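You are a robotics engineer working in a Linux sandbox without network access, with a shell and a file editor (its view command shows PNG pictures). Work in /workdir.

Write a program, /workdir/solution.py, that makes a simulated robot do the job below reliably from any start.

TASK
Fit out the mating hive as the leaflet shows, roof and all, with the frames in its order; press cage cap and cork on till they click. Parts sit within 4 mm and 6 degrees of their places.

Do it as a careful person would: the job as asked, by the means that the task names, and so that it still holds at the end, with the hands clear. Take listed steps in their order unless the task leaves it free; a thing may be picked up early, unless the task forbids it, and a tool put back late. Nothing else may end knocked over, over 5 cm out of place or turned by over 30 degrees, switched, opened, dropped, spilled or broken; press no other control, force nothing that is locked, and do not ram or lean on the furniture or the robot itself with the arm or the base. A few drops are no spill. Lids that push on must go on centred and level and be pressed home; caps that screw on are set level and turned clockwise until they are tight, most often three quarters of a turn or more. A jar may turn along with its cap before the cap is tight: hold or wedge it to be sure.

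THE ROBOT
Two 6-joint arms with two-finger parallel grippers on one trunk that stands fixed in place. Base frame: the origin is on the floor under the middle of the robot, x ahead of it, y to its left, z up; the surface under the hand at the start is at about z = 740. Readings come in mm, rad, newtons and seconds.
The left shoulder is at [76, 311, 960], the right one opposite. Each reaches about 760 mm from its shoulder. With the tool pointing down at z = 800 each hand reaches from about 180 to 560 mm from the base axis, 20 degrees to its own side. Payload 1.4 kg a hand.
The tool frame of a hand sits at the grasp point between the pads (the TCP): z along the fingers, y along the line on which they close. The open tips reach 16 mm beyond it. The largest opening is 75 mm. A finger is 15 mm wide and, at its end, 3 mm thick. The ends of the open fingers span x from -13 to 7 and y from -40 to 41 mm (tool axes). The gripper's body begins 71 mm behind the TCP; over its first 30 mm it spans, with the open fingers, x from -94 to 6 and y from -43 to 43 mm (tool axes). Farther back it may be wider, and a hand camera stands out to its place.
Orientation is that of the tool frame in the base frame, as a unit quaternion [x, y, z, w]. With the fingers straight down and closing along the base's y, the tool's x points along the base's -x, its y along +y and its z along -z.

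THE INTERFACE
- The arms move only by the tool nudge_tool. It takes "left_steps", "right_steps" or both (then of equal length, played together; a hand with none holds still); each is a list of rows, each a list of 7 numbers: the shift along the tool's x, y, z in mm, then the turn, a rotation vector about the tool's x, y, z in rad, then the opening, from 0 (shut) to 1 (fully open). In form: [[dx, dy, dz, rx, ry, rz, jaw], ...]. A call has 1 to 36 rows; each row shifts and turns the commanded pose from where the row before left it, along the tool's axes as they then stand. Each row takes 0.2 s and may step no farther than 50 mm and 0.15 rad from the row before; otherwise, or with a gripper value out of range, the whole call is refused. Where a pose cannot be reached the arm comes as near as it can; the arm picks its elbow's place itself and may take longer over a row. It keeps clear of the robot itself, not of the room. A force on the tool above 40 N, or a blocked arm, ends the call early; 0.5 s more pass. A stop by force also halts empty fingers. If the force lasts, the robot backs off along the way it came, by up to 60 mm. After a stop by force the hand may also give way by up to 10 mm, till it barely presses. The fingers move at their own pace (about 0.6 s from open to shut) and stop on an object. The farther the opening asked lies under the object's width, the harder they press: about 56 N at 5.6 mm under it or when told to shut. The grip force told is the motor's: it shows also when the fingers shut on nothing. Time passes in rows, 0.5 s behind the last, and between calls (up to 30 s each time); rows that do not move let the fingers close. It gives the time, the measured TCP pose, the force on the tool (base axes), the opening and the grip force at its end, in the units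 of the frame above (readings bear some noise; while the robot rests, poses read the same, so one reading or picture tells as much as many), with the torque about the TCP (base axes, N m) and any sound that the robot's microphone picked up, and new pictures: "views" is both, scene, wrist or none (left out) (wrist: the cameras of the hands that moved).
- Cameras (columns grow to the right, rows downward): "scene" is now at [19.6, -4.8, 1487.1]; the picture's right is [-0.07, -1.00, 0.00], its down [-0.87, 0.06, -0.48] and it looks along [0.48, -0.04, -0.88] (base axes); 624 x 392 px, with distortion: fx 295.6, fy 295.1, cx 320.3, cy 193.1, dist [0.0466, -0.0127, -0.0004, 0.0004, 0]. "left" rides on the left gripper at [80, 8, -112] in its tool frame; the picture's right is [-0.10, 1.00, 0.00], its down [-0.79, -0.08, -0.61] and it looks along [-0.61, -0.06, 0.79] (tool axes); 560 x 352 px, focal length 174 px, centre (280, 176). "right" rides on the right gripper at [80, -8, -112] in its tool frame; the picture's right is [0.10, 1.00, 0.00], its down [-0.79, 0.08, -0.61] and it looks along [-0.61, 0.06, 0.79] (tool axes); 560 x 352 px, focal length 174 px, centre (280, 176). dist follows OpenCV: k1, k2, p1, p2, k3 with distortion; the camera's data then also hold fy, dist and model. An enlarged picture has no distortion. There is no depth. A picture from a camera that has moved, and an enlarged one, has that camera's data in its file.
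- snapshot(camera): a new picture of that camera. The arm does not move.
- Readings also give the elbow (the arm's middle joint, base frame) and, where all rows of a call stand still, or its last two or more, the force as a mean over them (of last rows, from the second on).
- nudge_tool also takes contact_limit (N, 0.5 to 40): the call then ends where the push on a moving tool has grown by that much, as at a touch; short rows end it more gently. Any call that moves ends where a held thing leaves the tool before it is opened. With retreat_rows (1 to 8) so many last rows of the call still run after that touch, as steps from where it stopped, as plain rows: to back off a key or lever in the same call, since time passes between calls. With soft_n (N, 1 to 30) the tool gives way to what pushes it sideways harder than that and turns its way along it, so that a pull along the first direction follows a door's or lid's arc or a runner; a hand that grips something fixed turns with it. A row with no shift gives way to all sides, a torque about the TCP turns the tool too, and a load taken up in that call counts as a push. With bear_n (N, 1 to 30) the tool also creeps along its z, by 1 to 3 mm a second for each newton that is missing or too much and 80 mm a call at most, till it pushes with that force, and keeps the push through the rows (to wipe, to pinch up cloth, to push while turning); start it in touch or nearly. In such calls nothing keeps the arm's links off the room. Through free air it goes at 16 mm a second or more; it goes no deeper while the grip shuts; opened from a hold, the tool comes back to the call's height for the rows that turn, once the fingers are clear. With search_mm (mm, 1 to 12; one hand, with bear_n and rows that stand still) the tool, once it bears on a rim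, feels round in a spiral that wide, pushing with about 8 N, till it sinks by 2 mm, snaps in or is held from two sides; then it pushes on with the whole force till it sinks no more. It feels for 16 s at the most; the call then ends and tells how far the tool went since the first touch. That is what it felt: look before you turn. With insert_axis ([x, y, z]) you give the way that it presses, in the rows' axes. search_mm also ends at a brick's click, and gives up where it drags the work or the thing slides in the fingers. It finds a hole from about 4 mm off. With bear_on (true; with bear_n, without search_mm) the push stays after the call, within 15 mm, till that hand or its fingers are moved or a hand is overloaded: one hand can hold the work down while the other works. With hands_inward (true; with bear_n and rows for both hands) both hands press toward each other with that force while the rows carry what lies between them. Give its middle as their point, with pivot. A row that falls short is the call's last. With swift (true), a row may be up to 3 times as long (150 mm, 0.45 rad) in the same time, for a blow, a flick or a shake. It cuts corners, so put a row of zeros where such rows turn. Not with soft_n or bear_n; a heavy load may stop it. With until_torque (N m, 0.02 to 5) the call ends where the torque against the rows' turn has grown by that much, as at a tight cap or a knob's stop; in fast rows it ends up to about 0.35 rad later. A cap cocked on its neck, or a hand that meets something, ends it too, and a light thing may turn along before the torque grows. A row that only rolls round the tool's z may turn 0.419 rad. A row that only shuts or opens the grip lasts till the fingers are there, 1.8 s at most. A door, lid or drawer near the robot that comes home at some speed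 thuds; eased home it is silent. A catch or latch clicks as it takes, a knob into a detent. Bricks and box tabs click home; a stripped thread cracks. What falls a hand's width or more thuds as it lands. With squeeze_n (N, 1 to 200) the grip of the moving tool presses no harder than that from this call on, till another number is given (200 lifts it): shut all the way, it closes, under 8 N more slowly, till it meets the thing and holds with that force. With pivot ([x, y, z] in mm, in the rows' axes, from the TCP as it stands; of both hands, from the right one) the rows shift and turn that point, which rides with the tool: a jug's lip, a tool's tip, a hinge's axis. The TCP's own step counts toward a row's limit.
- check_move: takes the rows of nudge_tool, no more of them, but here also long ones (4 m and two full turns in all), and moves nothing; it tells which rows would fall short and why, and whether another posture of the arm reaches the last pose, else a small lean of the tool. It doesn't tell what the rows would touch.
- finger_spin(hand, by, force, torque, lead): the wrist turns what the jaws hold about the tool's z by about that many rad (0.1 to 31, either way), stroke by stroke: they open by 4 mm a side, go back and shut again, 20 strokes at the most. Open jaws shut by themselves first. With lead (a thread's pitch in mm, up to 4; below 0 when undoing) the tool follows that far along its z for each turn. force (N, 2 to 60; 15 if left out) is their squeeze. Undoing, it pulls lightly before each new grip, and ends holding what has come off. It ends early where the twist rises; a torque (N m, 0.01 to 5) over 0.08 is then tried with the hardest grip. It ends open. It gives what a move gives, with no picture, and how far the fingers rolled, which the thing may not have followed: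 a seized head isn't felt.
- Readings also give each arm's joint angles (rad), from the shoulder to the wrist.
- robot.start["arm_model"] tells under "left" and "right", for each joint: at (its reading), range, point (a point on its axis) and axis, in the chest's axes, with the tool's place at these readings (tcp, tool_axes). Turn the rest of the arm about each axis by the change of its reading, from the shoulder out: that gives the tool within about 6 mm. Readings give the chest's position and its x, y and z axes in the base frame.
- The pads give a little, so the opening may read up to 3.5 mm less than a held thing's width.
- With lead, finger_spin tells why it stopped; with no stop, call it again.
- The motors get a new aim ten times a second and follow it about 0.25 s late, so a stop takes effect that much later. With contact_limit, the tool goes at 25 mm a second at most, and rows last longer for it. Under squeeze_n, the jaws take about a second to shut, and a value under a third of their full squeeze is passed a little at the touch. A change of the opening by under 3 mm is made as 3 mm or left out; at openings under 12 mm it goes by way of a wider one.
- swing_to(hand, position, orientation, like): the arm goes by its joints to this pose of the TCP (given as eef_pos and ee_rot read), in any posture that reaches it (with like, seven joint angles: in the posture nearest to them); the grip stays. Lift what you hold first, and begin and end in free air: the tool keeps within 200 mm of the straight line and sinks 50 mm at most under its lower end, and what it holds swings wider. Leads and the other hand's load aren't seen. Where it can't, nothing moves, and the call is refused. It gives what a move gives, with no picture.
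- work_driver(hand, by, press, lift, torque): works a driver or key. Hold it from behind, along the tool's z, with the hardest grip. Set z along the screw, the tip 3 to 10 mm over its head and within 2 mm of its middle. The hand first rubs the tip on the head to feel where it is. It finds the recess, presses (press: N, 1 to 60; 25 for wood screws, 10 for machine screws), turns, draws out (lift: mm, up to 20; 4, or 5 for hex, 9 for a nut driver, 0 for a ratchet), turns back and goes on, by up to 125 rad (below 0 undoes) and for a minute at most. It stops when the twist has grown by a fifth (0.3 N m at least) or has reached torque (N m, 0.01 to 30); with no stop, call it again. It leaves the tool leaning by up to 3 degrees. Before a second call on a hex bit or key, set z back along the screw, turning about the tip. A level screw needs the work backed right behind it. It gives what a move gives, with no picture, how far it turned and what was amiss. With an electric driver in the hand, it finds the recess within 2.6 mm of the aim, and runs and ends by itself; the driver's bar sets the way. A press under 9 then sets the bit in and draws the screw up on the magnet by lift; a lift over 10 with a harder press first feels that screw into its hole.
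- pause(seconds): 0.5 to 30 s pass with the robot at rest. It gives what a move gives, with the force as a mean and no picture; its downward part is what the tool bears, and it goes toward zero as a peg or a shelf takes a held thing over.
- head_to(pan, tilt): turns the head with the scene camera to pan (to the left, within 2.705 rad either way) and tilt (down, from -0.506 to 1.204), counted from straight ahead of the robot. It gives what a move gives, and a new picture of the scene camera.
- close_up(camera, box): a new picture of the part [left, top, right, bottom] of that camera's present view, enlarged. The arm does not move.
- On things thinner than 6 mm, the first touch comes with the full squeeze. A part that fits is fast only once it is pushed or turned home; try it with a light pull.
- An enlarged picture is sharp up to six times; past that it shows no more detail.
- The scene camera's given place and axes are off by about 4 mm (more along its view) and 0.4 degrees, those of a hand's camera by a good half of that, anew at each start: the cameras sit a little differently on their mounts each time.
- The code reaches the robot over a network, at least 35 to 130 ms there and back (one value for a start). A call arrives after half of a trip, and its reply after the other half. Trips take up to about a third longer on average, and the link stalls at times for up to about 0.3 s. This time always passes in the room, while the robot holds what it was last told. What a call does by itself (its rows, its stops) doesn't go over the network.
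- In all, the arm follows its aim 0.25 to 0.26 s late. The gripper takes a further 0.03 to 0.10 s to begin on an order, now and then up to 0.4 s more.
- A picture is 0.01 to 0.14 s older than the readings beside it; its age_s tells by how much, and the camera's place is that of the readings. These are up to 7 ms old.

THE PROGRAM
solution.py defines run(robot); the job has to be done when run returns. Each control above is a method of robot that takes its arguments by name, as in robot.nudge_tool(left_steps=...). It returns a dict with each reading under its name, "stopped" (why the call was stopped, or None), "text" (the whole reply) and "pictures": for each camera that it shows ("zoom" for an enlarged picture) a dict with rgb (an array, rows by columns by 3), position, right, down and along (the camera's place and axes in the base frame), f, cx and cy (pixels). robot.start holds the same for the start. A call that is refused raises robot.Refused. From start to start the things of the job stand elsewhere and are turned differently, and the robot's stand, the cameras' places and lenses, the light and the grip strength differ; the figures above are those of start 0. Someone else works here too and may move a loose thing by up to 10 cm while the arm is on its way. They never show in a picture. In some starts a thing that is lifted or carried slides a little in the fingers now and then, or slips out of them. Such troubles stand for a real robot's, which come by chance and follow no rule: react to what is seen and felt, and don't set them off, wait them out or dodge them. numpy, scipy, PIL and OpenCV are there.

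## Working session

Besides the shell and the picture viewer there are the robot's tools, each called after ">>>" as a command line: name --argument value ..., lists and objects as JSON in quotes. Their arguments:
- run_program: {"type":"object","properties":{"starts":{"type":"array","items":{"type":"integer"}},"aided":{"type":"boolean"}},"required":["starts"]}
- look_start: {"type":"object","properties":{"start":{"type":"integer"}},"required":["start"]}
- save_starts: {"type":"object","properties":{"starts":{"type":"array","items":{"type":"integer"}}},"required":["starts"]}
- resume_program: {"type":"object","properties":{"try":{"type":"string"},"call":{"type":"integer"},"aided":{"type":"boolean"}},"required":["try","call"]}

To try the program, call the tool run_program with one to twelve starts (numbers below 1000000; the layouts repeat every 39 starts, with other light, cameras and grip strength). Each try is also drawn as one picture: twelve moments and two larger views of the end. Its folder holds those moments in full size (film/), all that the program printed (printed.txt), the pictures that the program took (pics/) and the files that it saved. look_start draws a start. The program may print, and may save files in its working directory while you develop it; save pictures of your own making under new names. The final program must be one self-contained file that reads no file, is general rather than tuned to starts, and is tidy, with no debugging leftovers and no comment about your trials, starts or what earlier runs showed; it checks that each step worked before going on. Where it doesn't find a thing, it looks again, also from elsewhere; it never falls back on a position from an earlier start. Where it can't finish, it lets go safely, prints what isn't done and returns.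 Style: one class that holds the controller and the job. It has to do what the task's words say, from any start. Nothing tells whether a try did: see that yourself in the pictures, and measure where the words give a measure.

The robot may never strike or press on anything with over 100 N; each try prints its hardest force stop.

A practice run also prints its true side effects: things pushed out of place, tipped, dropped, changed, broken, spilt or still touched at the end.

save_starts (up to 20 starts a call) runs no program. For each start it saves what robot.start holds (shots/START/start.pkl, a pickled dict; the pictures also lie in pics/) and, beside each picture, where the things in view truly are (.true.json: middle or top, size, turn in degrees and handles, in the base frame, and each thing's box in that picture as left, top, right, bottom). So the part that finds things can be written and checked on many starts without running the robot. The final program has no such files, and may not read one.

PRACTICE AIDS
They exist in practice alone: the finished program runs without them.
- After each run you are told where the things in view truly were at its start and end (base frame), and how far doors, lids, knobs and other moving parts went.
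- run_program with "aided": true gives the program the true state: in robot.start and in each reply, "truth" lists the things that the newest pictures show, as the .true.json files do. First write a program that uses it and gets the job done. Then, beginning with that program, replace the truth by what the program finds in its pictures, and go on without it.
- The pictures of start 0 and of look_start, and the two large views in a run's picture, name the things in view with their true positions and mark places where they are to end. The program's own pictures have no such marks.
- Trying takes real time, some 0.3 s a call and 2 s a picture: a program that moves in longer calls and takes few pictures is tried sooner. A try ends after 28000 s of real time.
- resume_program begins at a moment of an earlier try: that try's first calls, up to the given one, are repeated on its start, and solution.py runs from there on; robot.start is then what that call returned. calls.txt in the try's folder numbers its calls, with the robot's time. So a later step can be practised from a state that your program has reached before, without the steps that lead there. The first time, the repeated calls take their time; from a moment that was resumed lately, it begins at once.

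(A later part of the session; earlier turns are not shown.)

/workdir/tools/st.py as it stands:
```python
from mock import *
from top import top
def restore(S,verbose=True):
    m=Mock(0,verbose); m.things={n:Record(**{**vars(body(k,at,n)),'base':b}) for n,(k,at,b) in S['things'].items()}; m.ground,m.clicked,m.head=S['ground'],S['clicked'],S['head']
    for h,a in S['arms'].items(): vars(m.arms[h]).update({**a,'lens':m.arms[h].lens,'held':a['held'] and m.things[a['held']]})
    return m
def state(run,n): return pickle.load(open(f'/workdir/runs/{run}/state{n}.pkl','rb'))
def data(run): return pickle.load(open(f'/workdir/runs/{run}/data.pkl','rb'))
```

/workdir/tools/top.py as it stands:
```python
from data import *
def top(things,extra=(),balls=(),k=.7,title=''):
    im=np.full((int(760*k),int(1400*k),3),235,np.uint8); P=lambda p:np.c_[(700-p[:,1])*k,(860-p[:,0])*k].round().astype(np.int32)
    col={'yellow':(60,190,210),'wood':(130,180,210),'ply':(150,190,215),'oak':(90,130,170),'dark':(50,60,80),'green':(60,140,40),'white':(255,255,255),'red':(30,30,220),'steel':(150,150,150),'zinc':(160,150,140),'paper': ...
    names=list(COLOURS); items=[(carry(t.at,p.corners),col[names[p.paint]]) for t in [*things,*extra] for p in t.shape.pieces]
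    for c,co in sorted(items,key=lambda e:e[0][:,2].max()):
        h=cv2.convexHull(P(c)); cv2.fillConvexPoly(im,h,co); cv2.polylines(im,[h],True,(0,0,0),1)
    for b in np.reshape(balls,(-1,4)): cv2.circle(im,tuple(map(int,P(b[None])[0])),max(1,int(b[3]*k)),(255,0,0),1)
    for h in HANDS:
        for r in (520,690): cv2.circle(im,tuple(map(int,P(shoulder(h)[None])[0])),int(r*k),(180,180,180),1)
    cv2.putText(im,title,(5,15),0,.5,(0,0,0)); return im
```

```bash
cd /workdir && cat src/62_slide.py; cat dev/hooks.py; cat build.py; nproc; free -g
```

```text
# ---------------------------------------------------------------- sliding things over the table

RUBS = {"box": 6.0, "roof": 2.5}  # the force (N) that it takes
BEARING = 6.0  # the force (N) with which the fingers bear on a thing to draw it along
PUSHER = np.concatenate([np.linspace(tip, root, 12) for tip, root in (  # balls that stand for the shut fingers
    ((3, 0, 13, 3), (-1, 0, -21, 9)), ((-3, 0, 13, 3), (-20, 0, -21, 12)), ((-9, 0, 7, 4), (-39, 0, -21, 9)))])
STRIDE, STRIDES_A_STAGE, STAGES = 2.5, 8, 6
FINGER_ERRORS = pose([(0, 0, 0), (2, 2, -3), (-2, -2, 1)])
SHOVABLE = ("guard", "landing board", "roof", "crown board")


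def wrench_at(points, forces):
    return np.concatenate(np.broadcast_arrays(forces, np.cross(points, forces)), -1)


def drag_loads(kind, poses, points):
    """The wrench (base axes) that a hand must give at each of some points to slide a thing through poses."""
    feet = carry(poses, SHAPES[kind].hull)
    rubs = RUBS[kind] * unit(np.gradient(feet, axis=0)) * [1, 1, 0]
    twisting = np.cross(feet - points[:, None], rubs).mean(1) * Z
    return wrench_at(points, rubs.mean(1)) + np.c_[0 * twisting, twisting]


def choose_stroke(kind, route, obstacles):
    """The hold that takes a thing farthest along a route; None if there is none."""
    grasps = grasps_of(kind)
    for count in np.unique(np.ceil(len(route) * np.array([0.1, 0.2, 0.3, 0.4, 0.5, 0.65, 0.8, 1])).astype(int).clip(2))[::-1]:
        way = route[:count]
        hold = best_hold(grasps, way, obstacles, rough_costs(grasps, [way[::-1]])[0])
        if hold:
            return hold
    return None


def touch(form, at, tools):
    """Where the shut fingers come nearest to a thing: the gap, the point, and the direction in which they would press."""
    each, balls = np.arange(len(tools)), carry(tools, PUSHER[:, :3])
    local = np.float32((balls - at[..., None, :3, 3]) @ at[..., :3, :3])[:, :, None]
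    toward = (local.clip(*np.float32([form.middles - form.halves, form.middles + form.halves])) - local).reshape(len(tools), -1, 3)
    apart = np.sqrt(np.einsum("nkj,nkj->nk", toward, toward)) - np.repeat(PUSHER[:, 3], len(form.pieces))
    nearest = np.nan_to_num(apart).argmin(1)
    toward = (at[..., :3, :3] @ toward[each, nearest, :, None])[..., 0]
    return apart[each, nearest], balls[each, nearest // len(form.pieces)] + toward, unit(toward)


def shoved(thing, tools, directions):
    """The poses of a thing at each stage of level strokes against its side; NaN once the fingers ride over or under it."""
    form, at, poses = thing.shape, np.tile(thing.at, (len(tools), 1, 1)), []
    gyration = 0.55 * np.linalg.norm(form.half[:2] if thing.at[2, 2] > 0.9 else form.half)
    for stride in range(1, STAGES * STRIDES_A_STAGE + 1):
        gap, point, normal = touch(form, at, pose(stride * STRIDE * directions) @ tools)
        middle = carry(at, form.middle)
        lever = np.cross(Z, point - middle) / gyration
        sticking = directions - lever * ((lever * directions).sum(1) / (1 + (lever ** 2).sum(1)))[:, None]
        facing, wanted = (np.arctan2(v[:, 1], v[:, 0]) for v in (normal, sticking))
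        angle = facing + wrap(wanted - facing).clip(-0.4, 0.4)
        force = np.c_[np.cos(angle), np.sin(angle), 0 * angle]
        twist = 0.7 * (lever * force).sum(1)
        amount = (-gap).clip(0) / ((force + lever * twist[:, None]) * normal).sum(1).clip(0.2)
        amount[(gap < 0) & ((normal[:, 2] < -0.55) | (normal[:, 2] > 0.25))] = np.nan
        at = pose(middle + amount[:, None] * force, np.outer(np.nan_to_num(amount * twist / gyration), Z)) @ pose(-middle) @ at
        poses.append(at)
    return np.array(poses[STRIDES_A_STAGE - 1::STRIDES_A_STAGE])


def lowered(thing, tools):
    """Tool poses moved down till the shut fingers meet a thing."""
    for _ in range(8):
        tools = pose(np.outer(touch(thing.shape, thing.at, tools)[0].clip(max=20), -Z)) @ tools
    return tools


def drawn(thing, tools, directions):
    """The poses of a thing at each stage of strokes that bear on it; NaN where the fingers would slip or tip it."""
    gap, point, normal = touch(thing.shape, thing.at, lowered(thing, pose(5 * Z) @ tools))
    corners = corners_of(thing)
    feet = corners[corners[:, 2] < TABLE + 4, None, :2] + list(product((-6, 6), repeat=2))
    footing = ConvexHull(feet.reshape(-1, 2)).equations
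    force = 0.6 * directions - Z
    holds = (gap < 1) & ((unit(force) * normal).sum(1) > 0.85) & (normal[:, 2] < -0.6)
    for foot in (point, point + (point[:, 2:] - TABLE) * force):
        holds &= (foot[:, :2] @ footing[:, :2].T + footing[:, 2]).max(1) < 0
    lengths = STRIDE * STRIDES_A_STAGE * np.arange(1, STAGES + 1)
    return pose(np.multiply.outer(lengths, np.where(holds[:, None], directions, np.nan))) @ thing.at


def strokes_on(thing, hand, bearing, obstacles, dice):
    """Random level strokes of the shut fingers on a thing or against it, with the poses that it may take on each."""
    corners, count = corners_of(thing), 30000
    tips = dice.uniform(corners.min(0) + [-20, -20, 4], corners.max(0) + [20, 20, 8], (count, 3))
    azimuths = np.arctan2(*(tips - shoulder(hand)).T[1::-1]) + dice.uniform(-0.7, 0.7, count)
    tools = (pose(tips) @ spin(Z, azimuths) @ spin(Y, np.pi - dice.uniform(0, 70 * DEG, count))
             @ spin(Z, dice.uniform(-1.8, 1.8, count)) @ pose(-14.5 * Z))
    tools = tools[(solve(hand, tools)[1] > 0.05) & (np.abs(gaps(carry_balls(tools, PUSHER), [thing]).min(1) - 9) < 3)][:3000]
    if bearing and len(tools):
        tools = lowered(thing, tools)
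    balls = carry_balls(pose(6 * Z * bearing) @ tools[:, None] @ BACKING, hand_balls(hand, 0))
    clear = np.minimum(gaps(balls, [*obstacles, thing], 6.0).min((1, 2)) - 1, over_table(balls[:, 0]) - 6 * bearing)
    tools = np.repeat(tools[clear > 2][:300], 4, axis=0)
    if not len(tools):
        return []
    directions = carry(spin(Z, dice.uniform(0, 2 * np.pi, len(tools))), X)
    outcomes = np.array([(drawn if bearing else shoved)(thing, tools @ error, directions) for error in FINGER_ERRORS])
    return [Record(hand=hand, bearing=bearing, tool=tools[k], shift=STRIDE * STRIDES_A_STAGE * (stage + 1) * directions[k],
                   poses=outcomes[:, :stage + 1, k])
            for stage, k in zip(*np.nonzero(np.abs(outcomes - thing.at).max((-1, -2)).min(0) > 0.05))]


def choose_shove(thing, useful, obstacles, dice):
    """A stroke of the shut fingers that brings a thing nearer to where it can be taken; None if no stroke helps.

    useful tells for each hand which grasps count.
    """
    grasps, some = grasps_of(thing.kind), [np.flatnonzero(row)[::row.sum() // 110 + 1] for row in useful]

    def graspable(poses, heeded=()):
        best = -np.inf
        for hand, numbers in zip(HANDS, some):
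            tools = poses[..., None, :, :] @ grasps.tools[numbers]
            margin = 100 * solve(hand, tools)[1].clip(max=0.25)
            if heeded:
                balls = carry_balls(tools, hand_balls(hand, grasps.widths[numbers] + 9))
                margin = np.minimum(margin, np.minimum(gaps(balls, heeded).min(-1), off_robot(balls) - 10) / 2 + 15)
            best = np.maximum(best, margin.max(-1, initial=-np.inf))
        return best

    def price(stroke):
        return np.linalg.norm(stroke.shift) / 20 + 3 * (not stroke.bearing)

    kinds = [True] + [False] * (thing.kind in SHOVABLE) if corners_of(thing)[:, 2].min() < TABLE + 3 else []
    strokes = [stroke for hand, bearing in product(HANDS, kinds) for stroke in strokes_on(thing, hand, bearing, obstacles, dice)]
    if not strokes:
        return None
    hopes = graspable(np.array([stroke.poses[:, -1] for stroke in strokes])).mean(1) - list(map(price, strokes))
    room = gaps(carry_balls(thing.at, filling(thing.kind)), obstacles).min().clip(max=5) - 1
    best, least, trials = None, graspable(thing.at, obstacles) + 0.5, 0
    for number in np.argsort(-hopes):
        stroke = strokes[number]
        if hopes[number] < least or trials > 500:
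            break
        stroke.way = pose(np.outer(np.linspace(0, 1, 6), stroke.shift)) @ stroke.tool
        q, reach = solve(stroke.hand, stroke.way)
        if reach.min() < 0.04 or gaps(carry_balls(stroke.poses, filling(thing.kind)), obstacles).min() < room:
            continue
        balls = np.concatenate([*carry_balls(np.r_[stroke.way, stroke.way[-1] @ BACKING], hand_balls(stroke.hand, 0)),
                                *arm_balls(stroke.hand, q)[:, 4:]])
        if min(gaps(balls, obstacles, 8.0).min(), off_robot(balls) - 10) > 6:
            merit, trials = graspable(stroke.poses[:, -1], obstacles).mean() - price(stroke), trials + 1
            best, least = (stroke, merit) if merit > least else (best, least)
    return best


def lanes_of(thing, found):
    """Bodies that stand for the room which some moves of a thing, or a stroke on it, take up."""
    if isinstance(found, list):
        return [body("hand", way[k] @ move.tool) for move in found for way in (move.leave, move.join) for k in (0, -1)]
    return [body(thing.kind, at) for at in found.poses[0]] + [body("hand", at) for at in found.way[::-2]]


# ---------------------------------------------------------------- where the box should stand

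CLEARING = {"roof": 40, "crown board": 25, "guard": 12, "landing board": 8, "cage": 7, "feeder": 6, "float": 5, "cap": 4, "cork": 4}


def turned_about(thing):
    """Ways of a thing as it lies, were it turned all round at a handy place."""
    level = pose(middle_of(thing) * [-1, -1, 0]) @ thing.at
    return pose((400, 300, 0), np.outer(np.arange(12) * 30 * DEG, Z))[:, None] @ np.array([level, level])


def needs_of(things):
    """For each part still to be fitted: its way in the box's axes, the grasps that suit it, and what it costs to get them."""
    needs, fitted = [], {"box": body("box", pose())}
    for part in STEPS:
        thing, way, grasps = things.get(part.name), fitted[part.base].at @ part.way, grasps_of(part.kind)
        if thing and not thing.base:
            farther = np.linalg.norm([middle_of(thing) - shoulder(hand) for hand in HANDS], axis=1)
            handover = np.where(farther > farther.min(), np.inf if np.linalg.norm(thing.shape.half) > 120 else 14, 0)
            pickable = np.isfinite(rough_costs(grasps, turned_about(body(part.kind, rests_of(part.kind)[0])))).any((0, 1))
            costs = np.minimum(rough_costs(grasps, [pose(upward(0, 30)) @ thing.at])[0],
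                               np.where(pickable, handover[:, None] + 8 + grasps.costs, np.inf))
            costs = np.repeat(costs.reshape(2, -1, grasps.alike).min(2), grasps.alike, axis=1)
            some = np.flatnonzero(np.isfinite(costs).any(0))
            margins = gaps(carry_balls(way[0] @ grasps.tools[some], hand_balls("left", grasps.widths[some] + 9)),
                           fitted.values()).min(1)
            costs[:, some] += crowding(margins)
            some = np.random.default_rng(0).permutation(some[margins > 1])[:200]
            needs.append(Record(way=way, priors=costs[:, some], fitted=list(fitted.values()), grasps=Record(
                tools=grasps.tools[some], widths=grasps.widths[some], costs=grasps.costs[some])))
        fitted[part.name] = body(part.kind, fitted[part.base].at @ part.seat)
    return needs


def floor_gaps(kind, poses, thing):
    """How far a thing stands from the floor that another one would cover in some poses."""
    middle, half = SHAPES[kind].middle[:2], SHAPES[kind].half[:2]
    balls = carry_balls(thing.at, filling(thing.kind))
    balls = balls[balls[:, 2] < TABLE + 150]
    outside = np.abs(carry(inverse(poses), balls[:, :3])[..., :2] - middle) - half
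    return (np.linalg.norm(outside.clip(0), axis=-1) + outside.max(-1).clip(max=0) - balls[:, 3]).min(-1, initial=np.inf)


def smoothed(route):
    """A route with its corners rounded off."""
    fine = np.concatenate([route[:1]] + [between(a, b, np.array([0.5, 1])) for a, b in zip(route, route[1:])])
    return np.array([fine[0], *[between(a, b, 0.5) for a, b in zip(fine, fine[2:])], fine[-1]])


def choose_stand(things, ground, kept_clear=()):
    """A route for the box to where its parts can be fitted best, and the things in its way."""
    box = things["box"]
    others = [thing for thing in things.values() if thing is not box and not thing.base]
    sweepers = [box] + [thing for thing in things.values() if thing.kind == "landing board" and thing.base]
    offsets = np.stack(np.meshgrid(np.arange(-9, 5), np.arange(-6, 7), np.arange(30), indexing="ij"), -1)
    numbers = np.arange(offsets[..., 0].size).reshape(offsets.shape[:3])
    offsets, start = offsets.reshape(-1, 3), numbers[9, 6, 0]
    poses = pose(box.at[:3, 3] + offsets * [20, 20, 0], np.outer(heading(box.at) + 12 * DEG * offsets[:, 2], Z))
    apart = np.min([[floor_gaps(own.kind, poses @ inverse(box.at) @ own.at, thing) for thing in others] for own in sweepers], axis=0)
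    blocked = apart < np.minimum(apart[:, [start]] - 1, 7)
    prices = np.array([CLEARING.get(thing.kind, 1000) for thing in others])
    feet = carry(poses, box.shape.hull)
    too_near = (off_table(feet, ground) > -10) | (feet[..., 0].min(1) < 225)
    links = []
    for shift in product((-1, 0, 1), repeat=3):
        ends = np.roll(numbers, shift, (0, 1, 2)).ravel()
        lengths = 0.01 + 0.3 * np.linalg.norm(shift) + prices @ (blocked[:, ends] & ~blocked) + 1000 * too_near[ends]
        links.append(np.c_[lengths, numbers.ravel(), ends][np.abs(offsets[ends] - offsets)[:, :2].max(1) < 2])
    lengths, *pairs = np.concatenate(links).T
    totals, before = dijkstra(csr_matrix((lengths, np.array(pairs, int))), indices=start, return_predecessors=True)
    totals += 4 * (totals > 0) + 500 * np.any([floor_gaps("box", poses, lane) < 5 for lane in kept_clear], axis=0)
    if not all(things[part.name].base for part in STEPS[:2]):
        totals += prices.clip(max=60) @ np.array([floor_gaps("apron", poses, thing) < 0 for thing in others])
    nodes, needs = np.flatnonzero((totals < totals.min() + 100) & (offsets.sum(1) % 2 == 0)), needs_of(things)
    hopeless = 15 if kept_clear else 150

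    def rough(need, nodes):
        return (rough_costs(need.grasps, poses[nodes, None] @ need.way) + need.priors).min((1, 2), initial=np.inf).clip(max=hopeless)

    for need in needs:
        totals[nodes] += rough(need, nodes)
        nodes = nodes[totals[nodes] < totals[nodes].min() + 40]
    lasting, best, least = [thing for thing in others if CLEARING.get(thing.kind, 1000) > 20], start, np.inf
    for node in sorted(nodes, key=totals.__getitem__)[:80]:
        for need in needs:
            if totals[node] < least and need.way[0, 2, 3] < 60 and need.way[0, 1, 3] < -60:
                hive = [body(thing.kind, poses[node] @ thing.at) for thing in need.fitted]
                hold = best_hold(need.grasps, poses[node] @ need.way, lasting + hive, need.priors)
                totals[node] += min(hold.cost if hold else np.inf, hopeless) - rough(need, [node])[0]
        if totals[node] < least:
            best, least = node, totals[node]
    route = [best]
    while route[0] != start:
        route.insert(0, before[route[0]])
    return Record(route=poses[route], blockers=[thing for thing, hit in zip(others, blocked[:, route].any(1)) if hit])


import pickle, time, traceback, json
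np.set_printoptions(precision=1,suppress=True,linewidth=200)
KIND={'hive box':'box','mouse guard':'guard','frame feeder':'feeder','feeder float':'float','queen cage':'cage','cage cap':'cap','feed cork':'cork','hive roof':'roof','frame rack':'rack'}
def dd(A,B): return np.r_[B[:3,3]-A[:3,3],turn_of(B@inverse(A))/DEG]
def V(v,p=1): return '['+' '.join(('%.*f'%(p,x)).replace('-0.0','0').replace('.0','') if p else '%d'%round(x) for x in v)+']'
class Dev(HiveFitter):
    def __init__(s,robot):
        s.f=open('log.txt','w'); s.log=[]; s.t=0; s.n=0; s.truth=[]; s.t0=time.time(); s.looks=[]; s.np=0; s.alltruth={}
        super().__init__(robot)
    def say(s,*a): print('%d|%.0f'%(s.n,s.t),*a,file=s.f,flush=True)
    def state(s):
        return dict(things={n:(t.kind,t.at,t.base) for n,t in s.things.items()},ground=s.ground,lost=dict(s.lost),clicked=set(s.clicked),head=s.head and Record(**{**vars(s.head),'image':None}),
            arms={h:{**vars(a),'held':a.held and a.held.name,'lens':None,'origin':a.origin} for h,a in s.arms.items()},n=s.n,t=s.t)
    def restore(s,S):
        s.things={n:Record(**{**vars(body(k,at,n)),'base':b}) for n,(k,at,b) in S['things'].items()}; s.ground,s.clicked,s.head,s.n,s.lost=S['ground'],S['clicked'],S['head'],S['n'],S.get('lost',{})
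        for h,a in S['arms'].items(): vars(s.arms[h]).update({**a,'lens':s.arms[h].lens,'held':a['held'] and s.things[a['held']]})
    def order(s,control,**k):
        s.n+=1
        try: r=super().order(control,**k)
        except RuntimeError: s.n-=1; raise
        s.t=r.get('time_s',s.t); s.reply=r
        extra=[l for l in r.get('text','').split('\n') if l and not l.startswith(('time_s','left_','right_','chest','head pan','left joints','right joints','stops so far'))]
        if r.get('stopped') or (extra and control not in('snapshot','close_up','head_to')): s.say('   !',control,r.get('stopped'),extra)
        if r.get('truth') is not None and r.get('pictures'):
            s.truth=r['truth']
            for t in s.truth: s.alltruth[t['name']+(str(np.round(np.array(t['centre'])/15)) if t['name']=='brood frame' else '')]=t
        s.log.append((s.n,control,{h:(a.aim,a.q,a.opening,a.held and a.held.name,a.sag,a.slack,r.get(h+'_contact_force'),r.get(h+'_ft_torque')) for h,a in s.arms.items()},s.t))
        return r
    def force(s,arm): return V(s.reply.get(arm.hand+'_contact_force',[0]),0)
    def true_rel(s,thing,truth=None):
        "estimate minus truth of a thing's middle, relative to the box where it is seen"
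        def T(th):
            c=[t for t in truth or s.truth or [] if KIND.get(t['name'],t['name'])==th.kind]
            return min(c,key=lambda t:np.linalg.norm(t['centre']-middle_of(th))) if c else None
        t=T(thing)
        if not t: return ''
        e=middle_of(thing)-t['centre']; b=s.things.get('box'); tb=b and T(b); out='err'+V(e); tilt=np.arccos(thing.at[2,2].clip(-1,1))/DEG
        if t['tilt'] or tilt>2: out+=' tilt %s/%.0f'%(t['tilt'],tilt)
        if tb and thing is not b:
            eb=middle_of(b)-tb['centre']; loc=(np.array(t['centre'])-tb['centre'])@spin(Z,tb['yaw']*DEG)[:3,:3]+b.shape.middle-thing.shape.middle
            if np.linalg.norm(loc[:2])<150: out='rel'+V((e-eb)@b.at[:3,:3])+out[out.index(']')+1:]+' TRUE%s y%.0f'%(V(loc),wrap((t['yaw']-tb['yaw'])*DEG)/DEG)
        return out
    def look(s,arm,focus=None,unsure=None,loose=None,guesses=(),with_head=False):
        e0=tool_of(arm); g0=arm.grip if arm.held else None; pre=s.state(); t=time.time()
        r=super().look(arm,focus,unsure,loose,guesses,with_head); ch=[t for t in [arm.held,unsure,loose] if t]
        s.looks.append(dict(n=s.n,hand=arm.hand,pre=pre,post=s.state(),unsure=unsure and unsure.name,loose=loose and loose.name,guesses=guesses,views=[Record(**{**vars(v),'image':None}) for v in r.views],truth=s.truth))
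        s.say('  look',arm.hand[0],V(dd(e0,tool_of(arm))),'' if g0 is None else 'grip'+V(dd(pose(),inverse(arm.grip)@g0)),'%.2f'%support(r),' ; '.join('%s %.2f %s'%(t.name[:5],support(r,t),s.true_rel(t)) for t in ch))
        return r
    def settle(s,arm,goal,point,weights,within,tries=5):
        m0=correction(arm,goal,point,weights)[0]; n=s.n; super().settle(arm,goal,point,weights,within,tries)
        if s.n>n: s.say('  settle %.1f>%.1f/%d'%(m0,correction(arm,goal,point,weights)[0],s.n-n))
    def pinch(s,thing,move):
        s.say('PINCH',thing.name,move.hand,'cost %.1f'%move.cost,'open',V(move.openings,0),'tool',V(move.tool[:3,3],0),'z',V((thing.at@move.tool)[:3,2]*10,0),'at',V(middle_of(thing),0))
        try: return super().pinch(thing,move)
        finally: s.say('  opening',s.arms[move.hand].opening)
    def feed(s,arm,at,point,lag=5.5):
        ok=super().feed(arm,at,point,lag); s.say('  feed',ok,V(dd(at,arm.held.at)),s.force(arm)); return ok
    def press(s,arm,force,till):
        a=tool_of(arm); super().press(arm,force,till); s.say('  press',V(dd(a,tool_of(arm))),s.force(arm),s.heard)
    def drag(s,thing,route): s.say('DRAG',thing.name,V(dd(route[0],route[-1]),0)); super().drag(thing,route)
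    def shove(s,thing,st): s.say('SHOVE',thing.name,st.hand,'bearing'*st.bearing,V(middle_of(body(thing.kind,st.poses[0,-1]))-middle_of(thing),0),V(dd(thing.at,st.poses[0,-1])[5:],0)); a=thing.at; m=middle_of(thing); super().shove(thing,st); s.say('  shoved',V(middle_of(thing)-m,0),V(dd(a,thing.at)[5:],0))
    def move_to_stop(s,thing,m): s.say('STOP',thing.name,V(m.join[0,:3,3],0)); super().move_to_stop(thing,m)
    def refind(s,thing,views,reach): a=thing.at; c=super().refind(thing,views,reach); s.say('  refind',thing.name,'%.2f'%c,V(dd(a,thing.at),0),s.true_rel(thing)); return c
    def inspect(s,arm,part):
        ok=super().inspect(arm,part); sh,tu=off_seat(part.kind,s.things[part.name].at,s.things[part.base].at@part.seat); s.say('RESULT',part.name,ok,V(sh),V(tu/DEG)); return ok
    def seek(s,names,views,least,*a):
        had=set(s.things); d=super().seek(names,views,least,*a); T=list(s.alltruth.values())
        new=[t for n,t in s.things.items() if n not in had]
        if new or d: s.say('  seek',' ; '.join('%s%s %.2f %s'%('?'*any(t is o for o in d),t.name[:9],credit(t.proof),s.true_rel(t,T)) for t in new+d))
        return d
    def survey(s):
        s.say('SURVEY'); first=not s.head; ok=super().survey()
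        if first: s.leaf()
        return ok
    def leaf(s):
        if 'leaflet' in s.things:
            p=s.order('close_up',camera='scene',box=box_around(s.head,corners_of(s.things['leaflet']),2,6))['pictures']['zoom']; cv2.imwrite('leaf.png',p['rgb'][...,::-1])
    def persist(s,action):
        def logged():
            pickle.dump(s.state(),open('state%d.pkl'%s.n,'wb'))
            try: return action()
            except RuntimeError as e: s.say('TROUBLE',e); raise
        return super().persist(logged)
    def close(s):
        pickle.dump(dict(log=s.log,looks=s.looks),open('data.pkl','wb')); pickle.dump(s.alltruth,open('alltruth.pkl','wb')); s.say('real %.0f cpu %.0f'%(time.time()-s.t0,time.process_time()))
def main(robot,job):
    d=Dev(robot)
    try: job(d)
    except Exception: d.say(traceback.format_exc()); print('CRASH',traceback.format_exc()[-300:])
    finally: d.close()
import glob,sys
text=''.join(open(f).read() for f in sorted(glob.glob('/workdir/src/*.py')))
open('/workdir/dev/hive.py','w').write(text)
if len(sys.argv)>1:
    open('/workdir/solution.py','w').write(text+''.join('\n\n'+open('/workdir/dev/'+a+'.py').read() for a in sys.argv[1:] if a!='clean'))
2
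               total        used        free      shared  buff/cache   available
Mem:               3           0           3           0           0           3
Swap:              0           0           0
```

```bash
cd /workdir && ls tools runs | head -120; cat tools/ev.sh tools/lg.sh tools/lk.py; ls runs/026* | head -30
```

```text
runs:
002_start1
004_start0
005_start0
005_start1
006_start1
006_start2
006_start9
007_start0
008_start0
008_start11
009_start18
009_start22
010_start0
010_start1
010_start10
010_start11
010_start2
010_start3
010_start4
010_start5
010_start6
010_start7
010_start8
010_start9
011_start0
012_start0
013_start0
013_start1
013_start12
013_start14
013_start15
013_start16
013_start2
013_start20
013_start26
013_start29
014_start0
014_start1
014_start2
014_start3
015_start3
016_start0
016_start20
016_start31
016_start9
017_start14
017_start20
017_start31
017_start38
018_start12
018_start51
019_start12
020_start0
020_start27
020_start28
020_start4
021_start23
021_start27
021_start28
021_start4
022_start0
022_start10
022_start19
022_start5
023_start0
023_start14
023_start19
023_start5
024_start13
024_start15
024_start27
024_start30
025_start22
025_start35
025_start36
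025_start38
025_start6
026_start19
026_start20
026_start25
026_start29

tools:
a.py
all.sh
b1.py
bundle.py
cl.py
data.py
dbg.py
diag.py
ed.py
ev.sh
fr.py
fr2.py
fr3.py
fr4.py
g1.py
g2.py
g3.py
g4.py
g5.py
lg.sh
lk.py
looks.py
meas.py
mock.py
mont.py
p1.py
p2.py
p3.py
pr.py
prof.py
s1.py
shv.py
st.py
stiff.py
sum.py
sum2.py
#!/bin/bash
# main events only
awk -F'|' -v a=${2:-0} -v b=${3:-99999} '$1+0>=a && $1+0<=b' runs/$1/log.txt | grep -E "TROUBLE|RESULT|DRAG|SHOVE|shoved|STOP|  ! |Error|real|refind" | sed -E 's/ +/ /g; s/; the commanded pose is now the measured one//g' | cut -c1-${W:-130}
#!/bin/bash
# lg.sh run from to : condensed log between call numbers
awk -F'|' -v a=${2:-0} -v b=${3:-99999} '$1+0>=a && $1+0<=b' runs/$1/log.txt | grep -v "  seek" | sed -E 's/ ; box [0-9.]+ err.*//; s/ +/ /g; s/the commanded pose is now the measured one//g' | cut -c1-${W:-150}
"lk.py k run:n,n ... : recorded looks with the fitted outlines (k = enlargement; negative = no outlines)"
from st import *
@cache
def pic_files(run):
    F=sorted((f for f in glob.glob(f'/workdir/runs/{run}/pics/*.png') if not os.path.basename(f).startswith('000')),key=lambda f:int(os.path.basename(f).split('_')[0]))
    N=[l[0] for l in data(run)['log'] if l[1] in('snapshot','close_up','head_to')]
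    assert len(F)==len(N),(len(F),len(N)); return dict(zip(N,F))
def pic_of(run,n): return load_pic(pic_files(run)[n])
def looks(run):
    out={}
    for L in data(run)['looks']: out[L['n']]=L
    return out
def views_of(run,L):
    V=L['views']
    for k,v in enumerate(V):
        p=pic_of(run,L['n']-len(V)+1+k); v.image=view_of(p,v.at).image; v.raw=p['rgb']
    return V
def things_of(S): return {n:Record(**{**vars(body(k,at,n)),'base':b}) for n,(k,at,b) in S['things'].items()}
if __name__=='__main__':
    ims=[]; k=float(sys.argv[1])
    for a in sys.argv[2:]:
        run,ns=a.split(':'); LL=looks(run)
        for n in ns.split(','):
            L=LL[int(n)]
            for v in views_of(run,L): v.image=v.raw.astype(np.float32); ims.append(draw(v,list(things_of(L['post']).values()) if k>0 else [],k=abs(k)))
    mont(ims,'/tmp/m.png',2)
runs/026_start19:
alltruth.pkl
calls.txt
data.pkl
film
film.png
leaf.png
log.txt
pics
printed.txt
solution.py
state0.pkl
state112.pkl
state169.pkl
state186.pkl
state19.pkl
state231.pkl
state259.pkl
state270.pkl
state292.pkl
state307.pkl
state332.pkl
state34.pkl
state356.pkl
state363.pkl
state384.pkl
state391.pkl
state417.pkl
state55.pkl
state68.pkl
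```

```bash
cd /workdir && tools/ev.sh 026_start25; echo; tools/ev.sh 026_start20 | tail -50; tail -3 runs/026_start25/log.txt
```

```text
19|38 DRAG box [0 -20 0 0 0 36]
31|63 STOP feeder [470 560 740]
88|152 RESULT landing board False [0.8 -3.4 -0.9] [2.1 -0.3 1.1]
107|183 RESULT landing board True [0.5 0.4 0] [0 0 0.2]
145|238 RESULT guard True [0.4 -0.1 0] [0 0 0.9]
145|238 STOP foundation frame [370 460 740]
199|314 RESULT foundation frame True [0.4 -0.2 0] [0 0 0]
199|314 STOP brood frame [370 460 740]
283|416 TROUBLE the brood frame doesn't show at its place
320|479 RESULT brood frame True [0.3 1.5 0] [0 0 0]
320|479 STOP second brood frame [310 500 740]
388|569 RESULT second brood frame True [-1.4 0.8 0] [0 0 0.2]
388|569 STOP honey frame [310 500 740]
541|748 TROUBLE the honey frame doesn't show at its place
591|941 RESULT honey frame True [-0.4 -0.1 0] [0 0 -0.2]
634|999 RESULT feeder True [-1.6 -0.9 0] [0 0 0]
665|1048 RESULT float False [-4.4 -2.7 -1.8] [-1.3 -7.4 4.9]
681|1071 RESULT float False [-3.5 1.8 -1.8] [-0.2 0.9 0.2]
699|1090 RESULT float False [-3.1 1.7 -3.2] [0.6 0.8 0]
715|1107 RESULT float True [-1.2 1.5 0] [0 0 0.1]
750|1145 RESULT crown board True [-3.1 0 0] [0 0 0.2]
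780|1191 RESULT cage True [0.1 -1.2 0] [0 0 0.2]
806|1232 ! nudge_tool None ['heard: snap']
810|1236 RESULT cork True [0.9 -0.5 0] [0 0 0]
849|1283 ! nudge_tool stopped in row 3 (right hand): the force on the tool passed its limit at 60 N (the readings are from after t
850|1283 TROUBLE the right arm was stopped in row 3 (right hand): the force on the tool passed its limit at 60 N (the readings are
853|1292 ! nudge_tool None ['heard: pop']
906|1356 ! nudge_tool None ['heard: snap']
910|1360 RESULT cap True [-2.4 1.1 0] [0 0 0]
1056|1498 TROUBLE the roof doesn't go in
1205|1642 RESULT roof True [0.5 1.2 0] [0 0 -0.1]
1210|1652 real 2718 cpu 207

19|42 SHOVE guard left bearing [-54 -26 0] [0]
28|72 refind guard 0.47 [65 -7 0 0 0 43] err[-1.7 -0.3 1.3] tilt 60/60
28|72 shoved [15 -18 0] [43]
28|72 DRAG box [40 -60 0 0 0 -60]
44|106 STOP feeder [290 660 740]
54|136 ! nudge_tool stopped in row 8 (left hand): the held thing left the tool ['stopped in row 8 (left hand): the held thing left
55|136 TROUBLE the left arm was stopped in row 8 (left hand): the held thing left the tool
67|145 STOP feeder [570 160 740]
89|187 STOP landing board [270 580 740]
130|257 RESULT landing board True [-0.7 -1.2 0] [0 0 -0.2]
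130|257 STOP guard [297 545 744]
144|282 ! nudge_tool None ["left hand out of reach, approached as far as the arm can: row 16 (row 16: the arm would meet the robot
145|283 TROUBLE the left arm was short of its aim
163|301 STOP guard [301 640 744]
217|384 RESULT guard True [0.6 -0.4 0] [0 0 0.9]
217|384 STOP foundation frame [290 620 740]
244|424 refind foundation frame 0.29 [0 0 0 0 0 0] err[-1.8 9.8 0]
278|474 RESULT foundation frame True [0.3 -1.4 0] [0 0 0.2]
318|533 RESULT brood frame True [1.7 0.7 0] [0 0 0.2]
364|597 RESULT second brood frame True [-1.5 -0.6 0] [0 0 0]
405|657 RESULT honey frame True [0 -0.4 0] [0 0 0]
443|709 RESULT feeder True [0.1 -1.4 0] [0 0 0]
483|763 RESULT float True [-0.5 -3 0] [0 0 -0.4]
515|811 RESULT crown board False [0.9 -3.2 -1.6] [0 0.3 0.4]
531|829 RESULT crown board True [-0.8 -2.2 0] [0 0 0.6]
571|888 RESULT cage True [1.2 -1 0] [0 0 0.2]
575|904 refind cork 0.32 [0 0 0 0 0 0] err[-4.3 -3.8 0]
579|908 refind cork 0.31 [0 0 0 0 0 0] err[2.5 -7.2 0]
707|1056 TROUBLE the cork doesn't go in
718|1078 refind cork 0.07 [0 0 0 0 0 0] err[4.2 -7.4 0]
729|1089 STOP cork [250 -560 740]
751|1134 refind cork 0.34 [0 0 0 0 0 0] err[-6 -0.8 0]
778|1175 ! nudge_tool None ['heard: snap']
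782|1179 RESULT cork True [1 -0.4 0] [0 0 0]
866|1284 ! nudge_tool None ['heard: snap']
870|1288 RESULT cap False [-2.6 2.5 -0.9] [2.5 -1.9 0]
881|1311 TROUBLE the cap isn't between the fingers
893|1321 TROUBLE no hand can bring the cap to its place
900|1321 TROUBLE no hand can bring the cap to its place
907|1321 TROUBLE no hand can bring the cap to its place
914|1321 TROUBLE no hand can bring the cap to its place
921|1321 TROUBLE no hand can bring the cap to its place
928|1321 TROUBLE no hand can bring the cap to its place
935|1321 TROUBLE no hand can bring the cap to its place
935|1321 real 1972 cpu 114
1205|1642   look r [-1.3 0 -2.2 -0.1 0.4 -0.1]  0.58 roof 0.64 rel[-0.9 0.8 -0.2] TRUE[1.5 0.4 127.5] y-180
1205|1642 RESULT roof True [0.5 1.2 0] [0 0 -0.1]
1210|1652 real 2718 cpu 207
```

View /workdir/runs/026_start25/film.png

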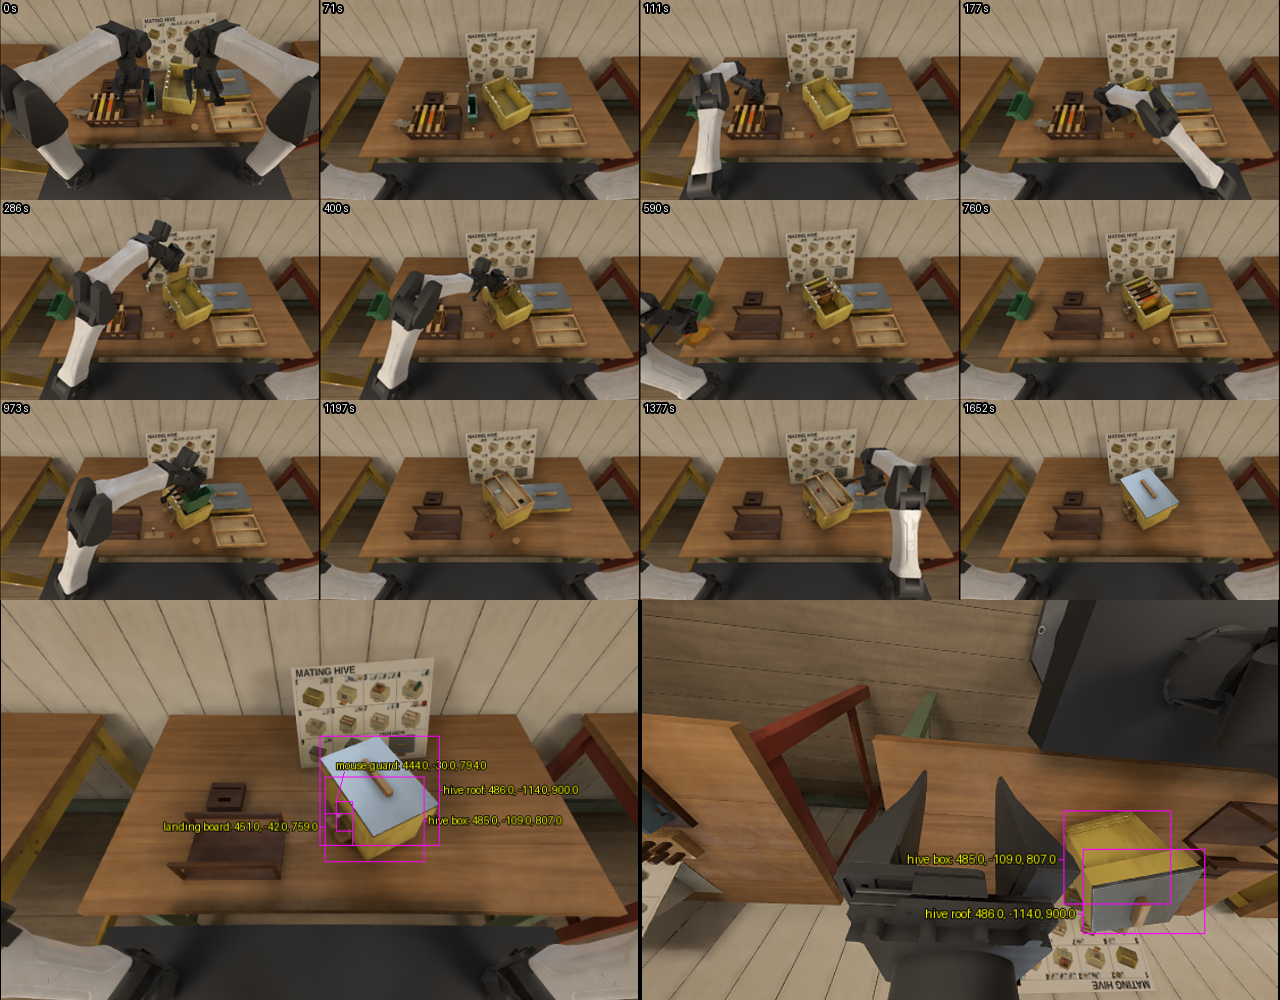

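```bash
cd /workdir && W=170 tools/lg.sh 026_start25 780 852; cat tools/st.py | head -60
```

```text
780|1191 look l [-0.4 -1.6 -1.9 -0.3 -0.1 -0.3] 0.63 cage 0.63 rel[-1.4 -2.1 0.3] TRUE[-28.6 -39.1 85] y0
780|1191 RESULT cage True [0.1 -1.2 0] [0 0 0.2]
780|1191 PINCH cork right cost 3.4 open [51 45] tool [0 -3 31] z [0 2 -10] at [290 -161 752]
783|1202 look r [-1.6 -6.7 -2.2 -0.2 0.1 -1.3] 0.63 cork 0.56 err[2.3 -3 0]
785|1205 settle 4.5>1.9/1
786|1205 look r [-0.6 0 0.5 -0.1 0 0.3] 0.63 cork 0.60 err[1.4 -3.7 0]
787|1206 settle 2.1>1.5/1
790|1210 settle 2.6>0.5/1
791|1212 opening 34.2
794|1219 look r [0.8 3.6 0.2 0.4 -0.1 0.3] grip[-0.9 -3.8 1.6 -1.4 0.1 0.1] 0.67 cork 0.45 rel[2.4 -0.3 -0.5] tilt 1/1 TRUE[64 32.8 179.5] y157 ; crown 0.62 rel[0.4 0.6 -
797|1222 look r [-1.2 -1.3 2 -0.2 0.2 -0.1] grip[-0.4 -0.3 0.6 -0.2 -0.3 -0.1] 0.57 cork 0.57 rel[3.8 -0.4 -1] tilt 1/0 TRUE[69.5 38.9 148.5] y156 ; crown 0.55 rel[1.8 -0
800|1225 settle 2.4>0.6/3
801|1225 look r [-1.1 -0.4 -1.8 -0.2 0.4 0] grip[0.1 0.1 -0.1 0.1 -0.2 0.1] 0.59 cork 0.56 rel[3.7 -0.4 -0.7] tilt 2/1 TRUE[72.2 37.5 145.5] y157 ; crown 0.59 rel[2.3 -0.
803|1229 feed True [0.6 0.1 2.6 0.1 0.1 0] [0 -1 4]
806|1232 ! nudge_tool None ['heard: snap']
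806|1232 press [-0.1 -0.1 -4 0.2 0.3 -0.1] [1 0 18] heard: snap
810|1236 look r [-0.3 1.9 0.2 -0.1 -0.1 0.4] 0.68 cork 0.64 rel[5 -0.8 0.2] TRUE[71.3 38 133.5] y157
810|1236 RESULT cork True [0.9 -0.5 0] [0 0 0]
810|1236 PINCH cap right cost 5.4 open [45 45] tool [-3 -5 20] z [2 3 -9] at [322 -38 746]
812|1241 look r [-0.3 -5.7 -1 -0.6 0.2 -0.5] 0.61 cap 0.51 err[4.2 -4.3 0]
814|1243 look r [-0.4 -2.4 2.2 -0.1 0 0.4] 0.57 cap 0.72 err[4.1 -1.3 0]
815|1244 settle 5.1>1.3/1
818|1248 settle 2.0>1.0/1
819|1250 opening 16.8
822|1255 look r [-2.5 4.5 2.3 0.5 0.1 0.1] grip[-1.6 -0.9 0.8 -2.7 1.6 0.2] 0.66 cap 0.49 rel[1.9 -1 0] tilt 0/4 TRUE[-30.6 -49.4 193.5] y120 ; cage 0.68 rel[1.8 -0.1 0] 
825|1259 look r [0.5 -1.6 -0.7 -0.2 0 -0.1] grip[-0.8 0.4 1.3 7.9 -3.4 0] 0.58 cap 0.72 rel[1 -1.3 -1.6] tilt 4/9 TRUE[-29 -37.8 162.5] y120 ; cage 0.58 rel[1.7 -0.3 0] T
830|1264 settle 4.0>2.3/5
831|1264 look r [-0.9 1 -1.1 0.1 0.2 0] grip[0.7 0.9 -0.6 0.8 -0.3 0] 0.66 cap 0.74 rel[0.4 -0.7 -0.8] tilt 3/3 TRUE[-24.6 -40.1 159.5] y121 ; cage 0.55 rel[0.8 -0.5 0] T
836|1269 settle 4.6>1.4/5
837|1269 look r [-0.3 0.3 0.9 0.1 0 0] grip[-1.3 -2.9 1.8 -6.6 3.4 0.1] 0.65 cap 0.66 rel[-2.3 -1.1 -2.2] tilt 4/6 TRUE[-29.1 -40 165.5] y120 ; cage 0.58 rel[0.9 -0.3 0] 
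842|1274 settle 5.3>1.1/5
844|1277 feed True [2.5 0.6 5.3 0.2 -0.6 0.2] [2 1 7]
849|1283 ! nudge_tool stopped in row 3 (right hand): the force on the tool passed its limit at 60 N (the readings are from after the stop);  ['heard: snap', 'stopped in r
850|1283 TROUBLE the right arm was stopped in row 3 (right hand): the force on the tool passed its limit at 60 N (the readings are from after the stop); 
from mock import *
from top import top
def restore(S,verbose=True):
    m=Mock(0,verbose); m.things={n:Record(**{**vars(body(k,at,n)),'base':b}) for n,(k,at,b) in S['things'].items()}; m.ground,m.clicked,m.head=S['ground'],S['clicked'],S['head']
    for h,a in S['arms'].items(): vars(m.arms[h]).update({**a,'lens':m.arms[h].lens,'held':a['held'] and m.things[a['held']]})
    return m
def state(run,n): return pickle.load(open(f'/workdir/runs/{run}/state{n}.pkl','rb'))
def data(run): return pickle.load(open(f'/workdir/runs/{run}/data.pkl','rb'))
```

```bash
cd /workdir/tools && python3 lk.py -1.2 026_start25:786,797,810,814,825,837 && cp /tmp/m.png /tmp/m1.png && python3 lk.py 1.2 026_start25:786,797,810,814,825,837
```

```text
(no output)
```

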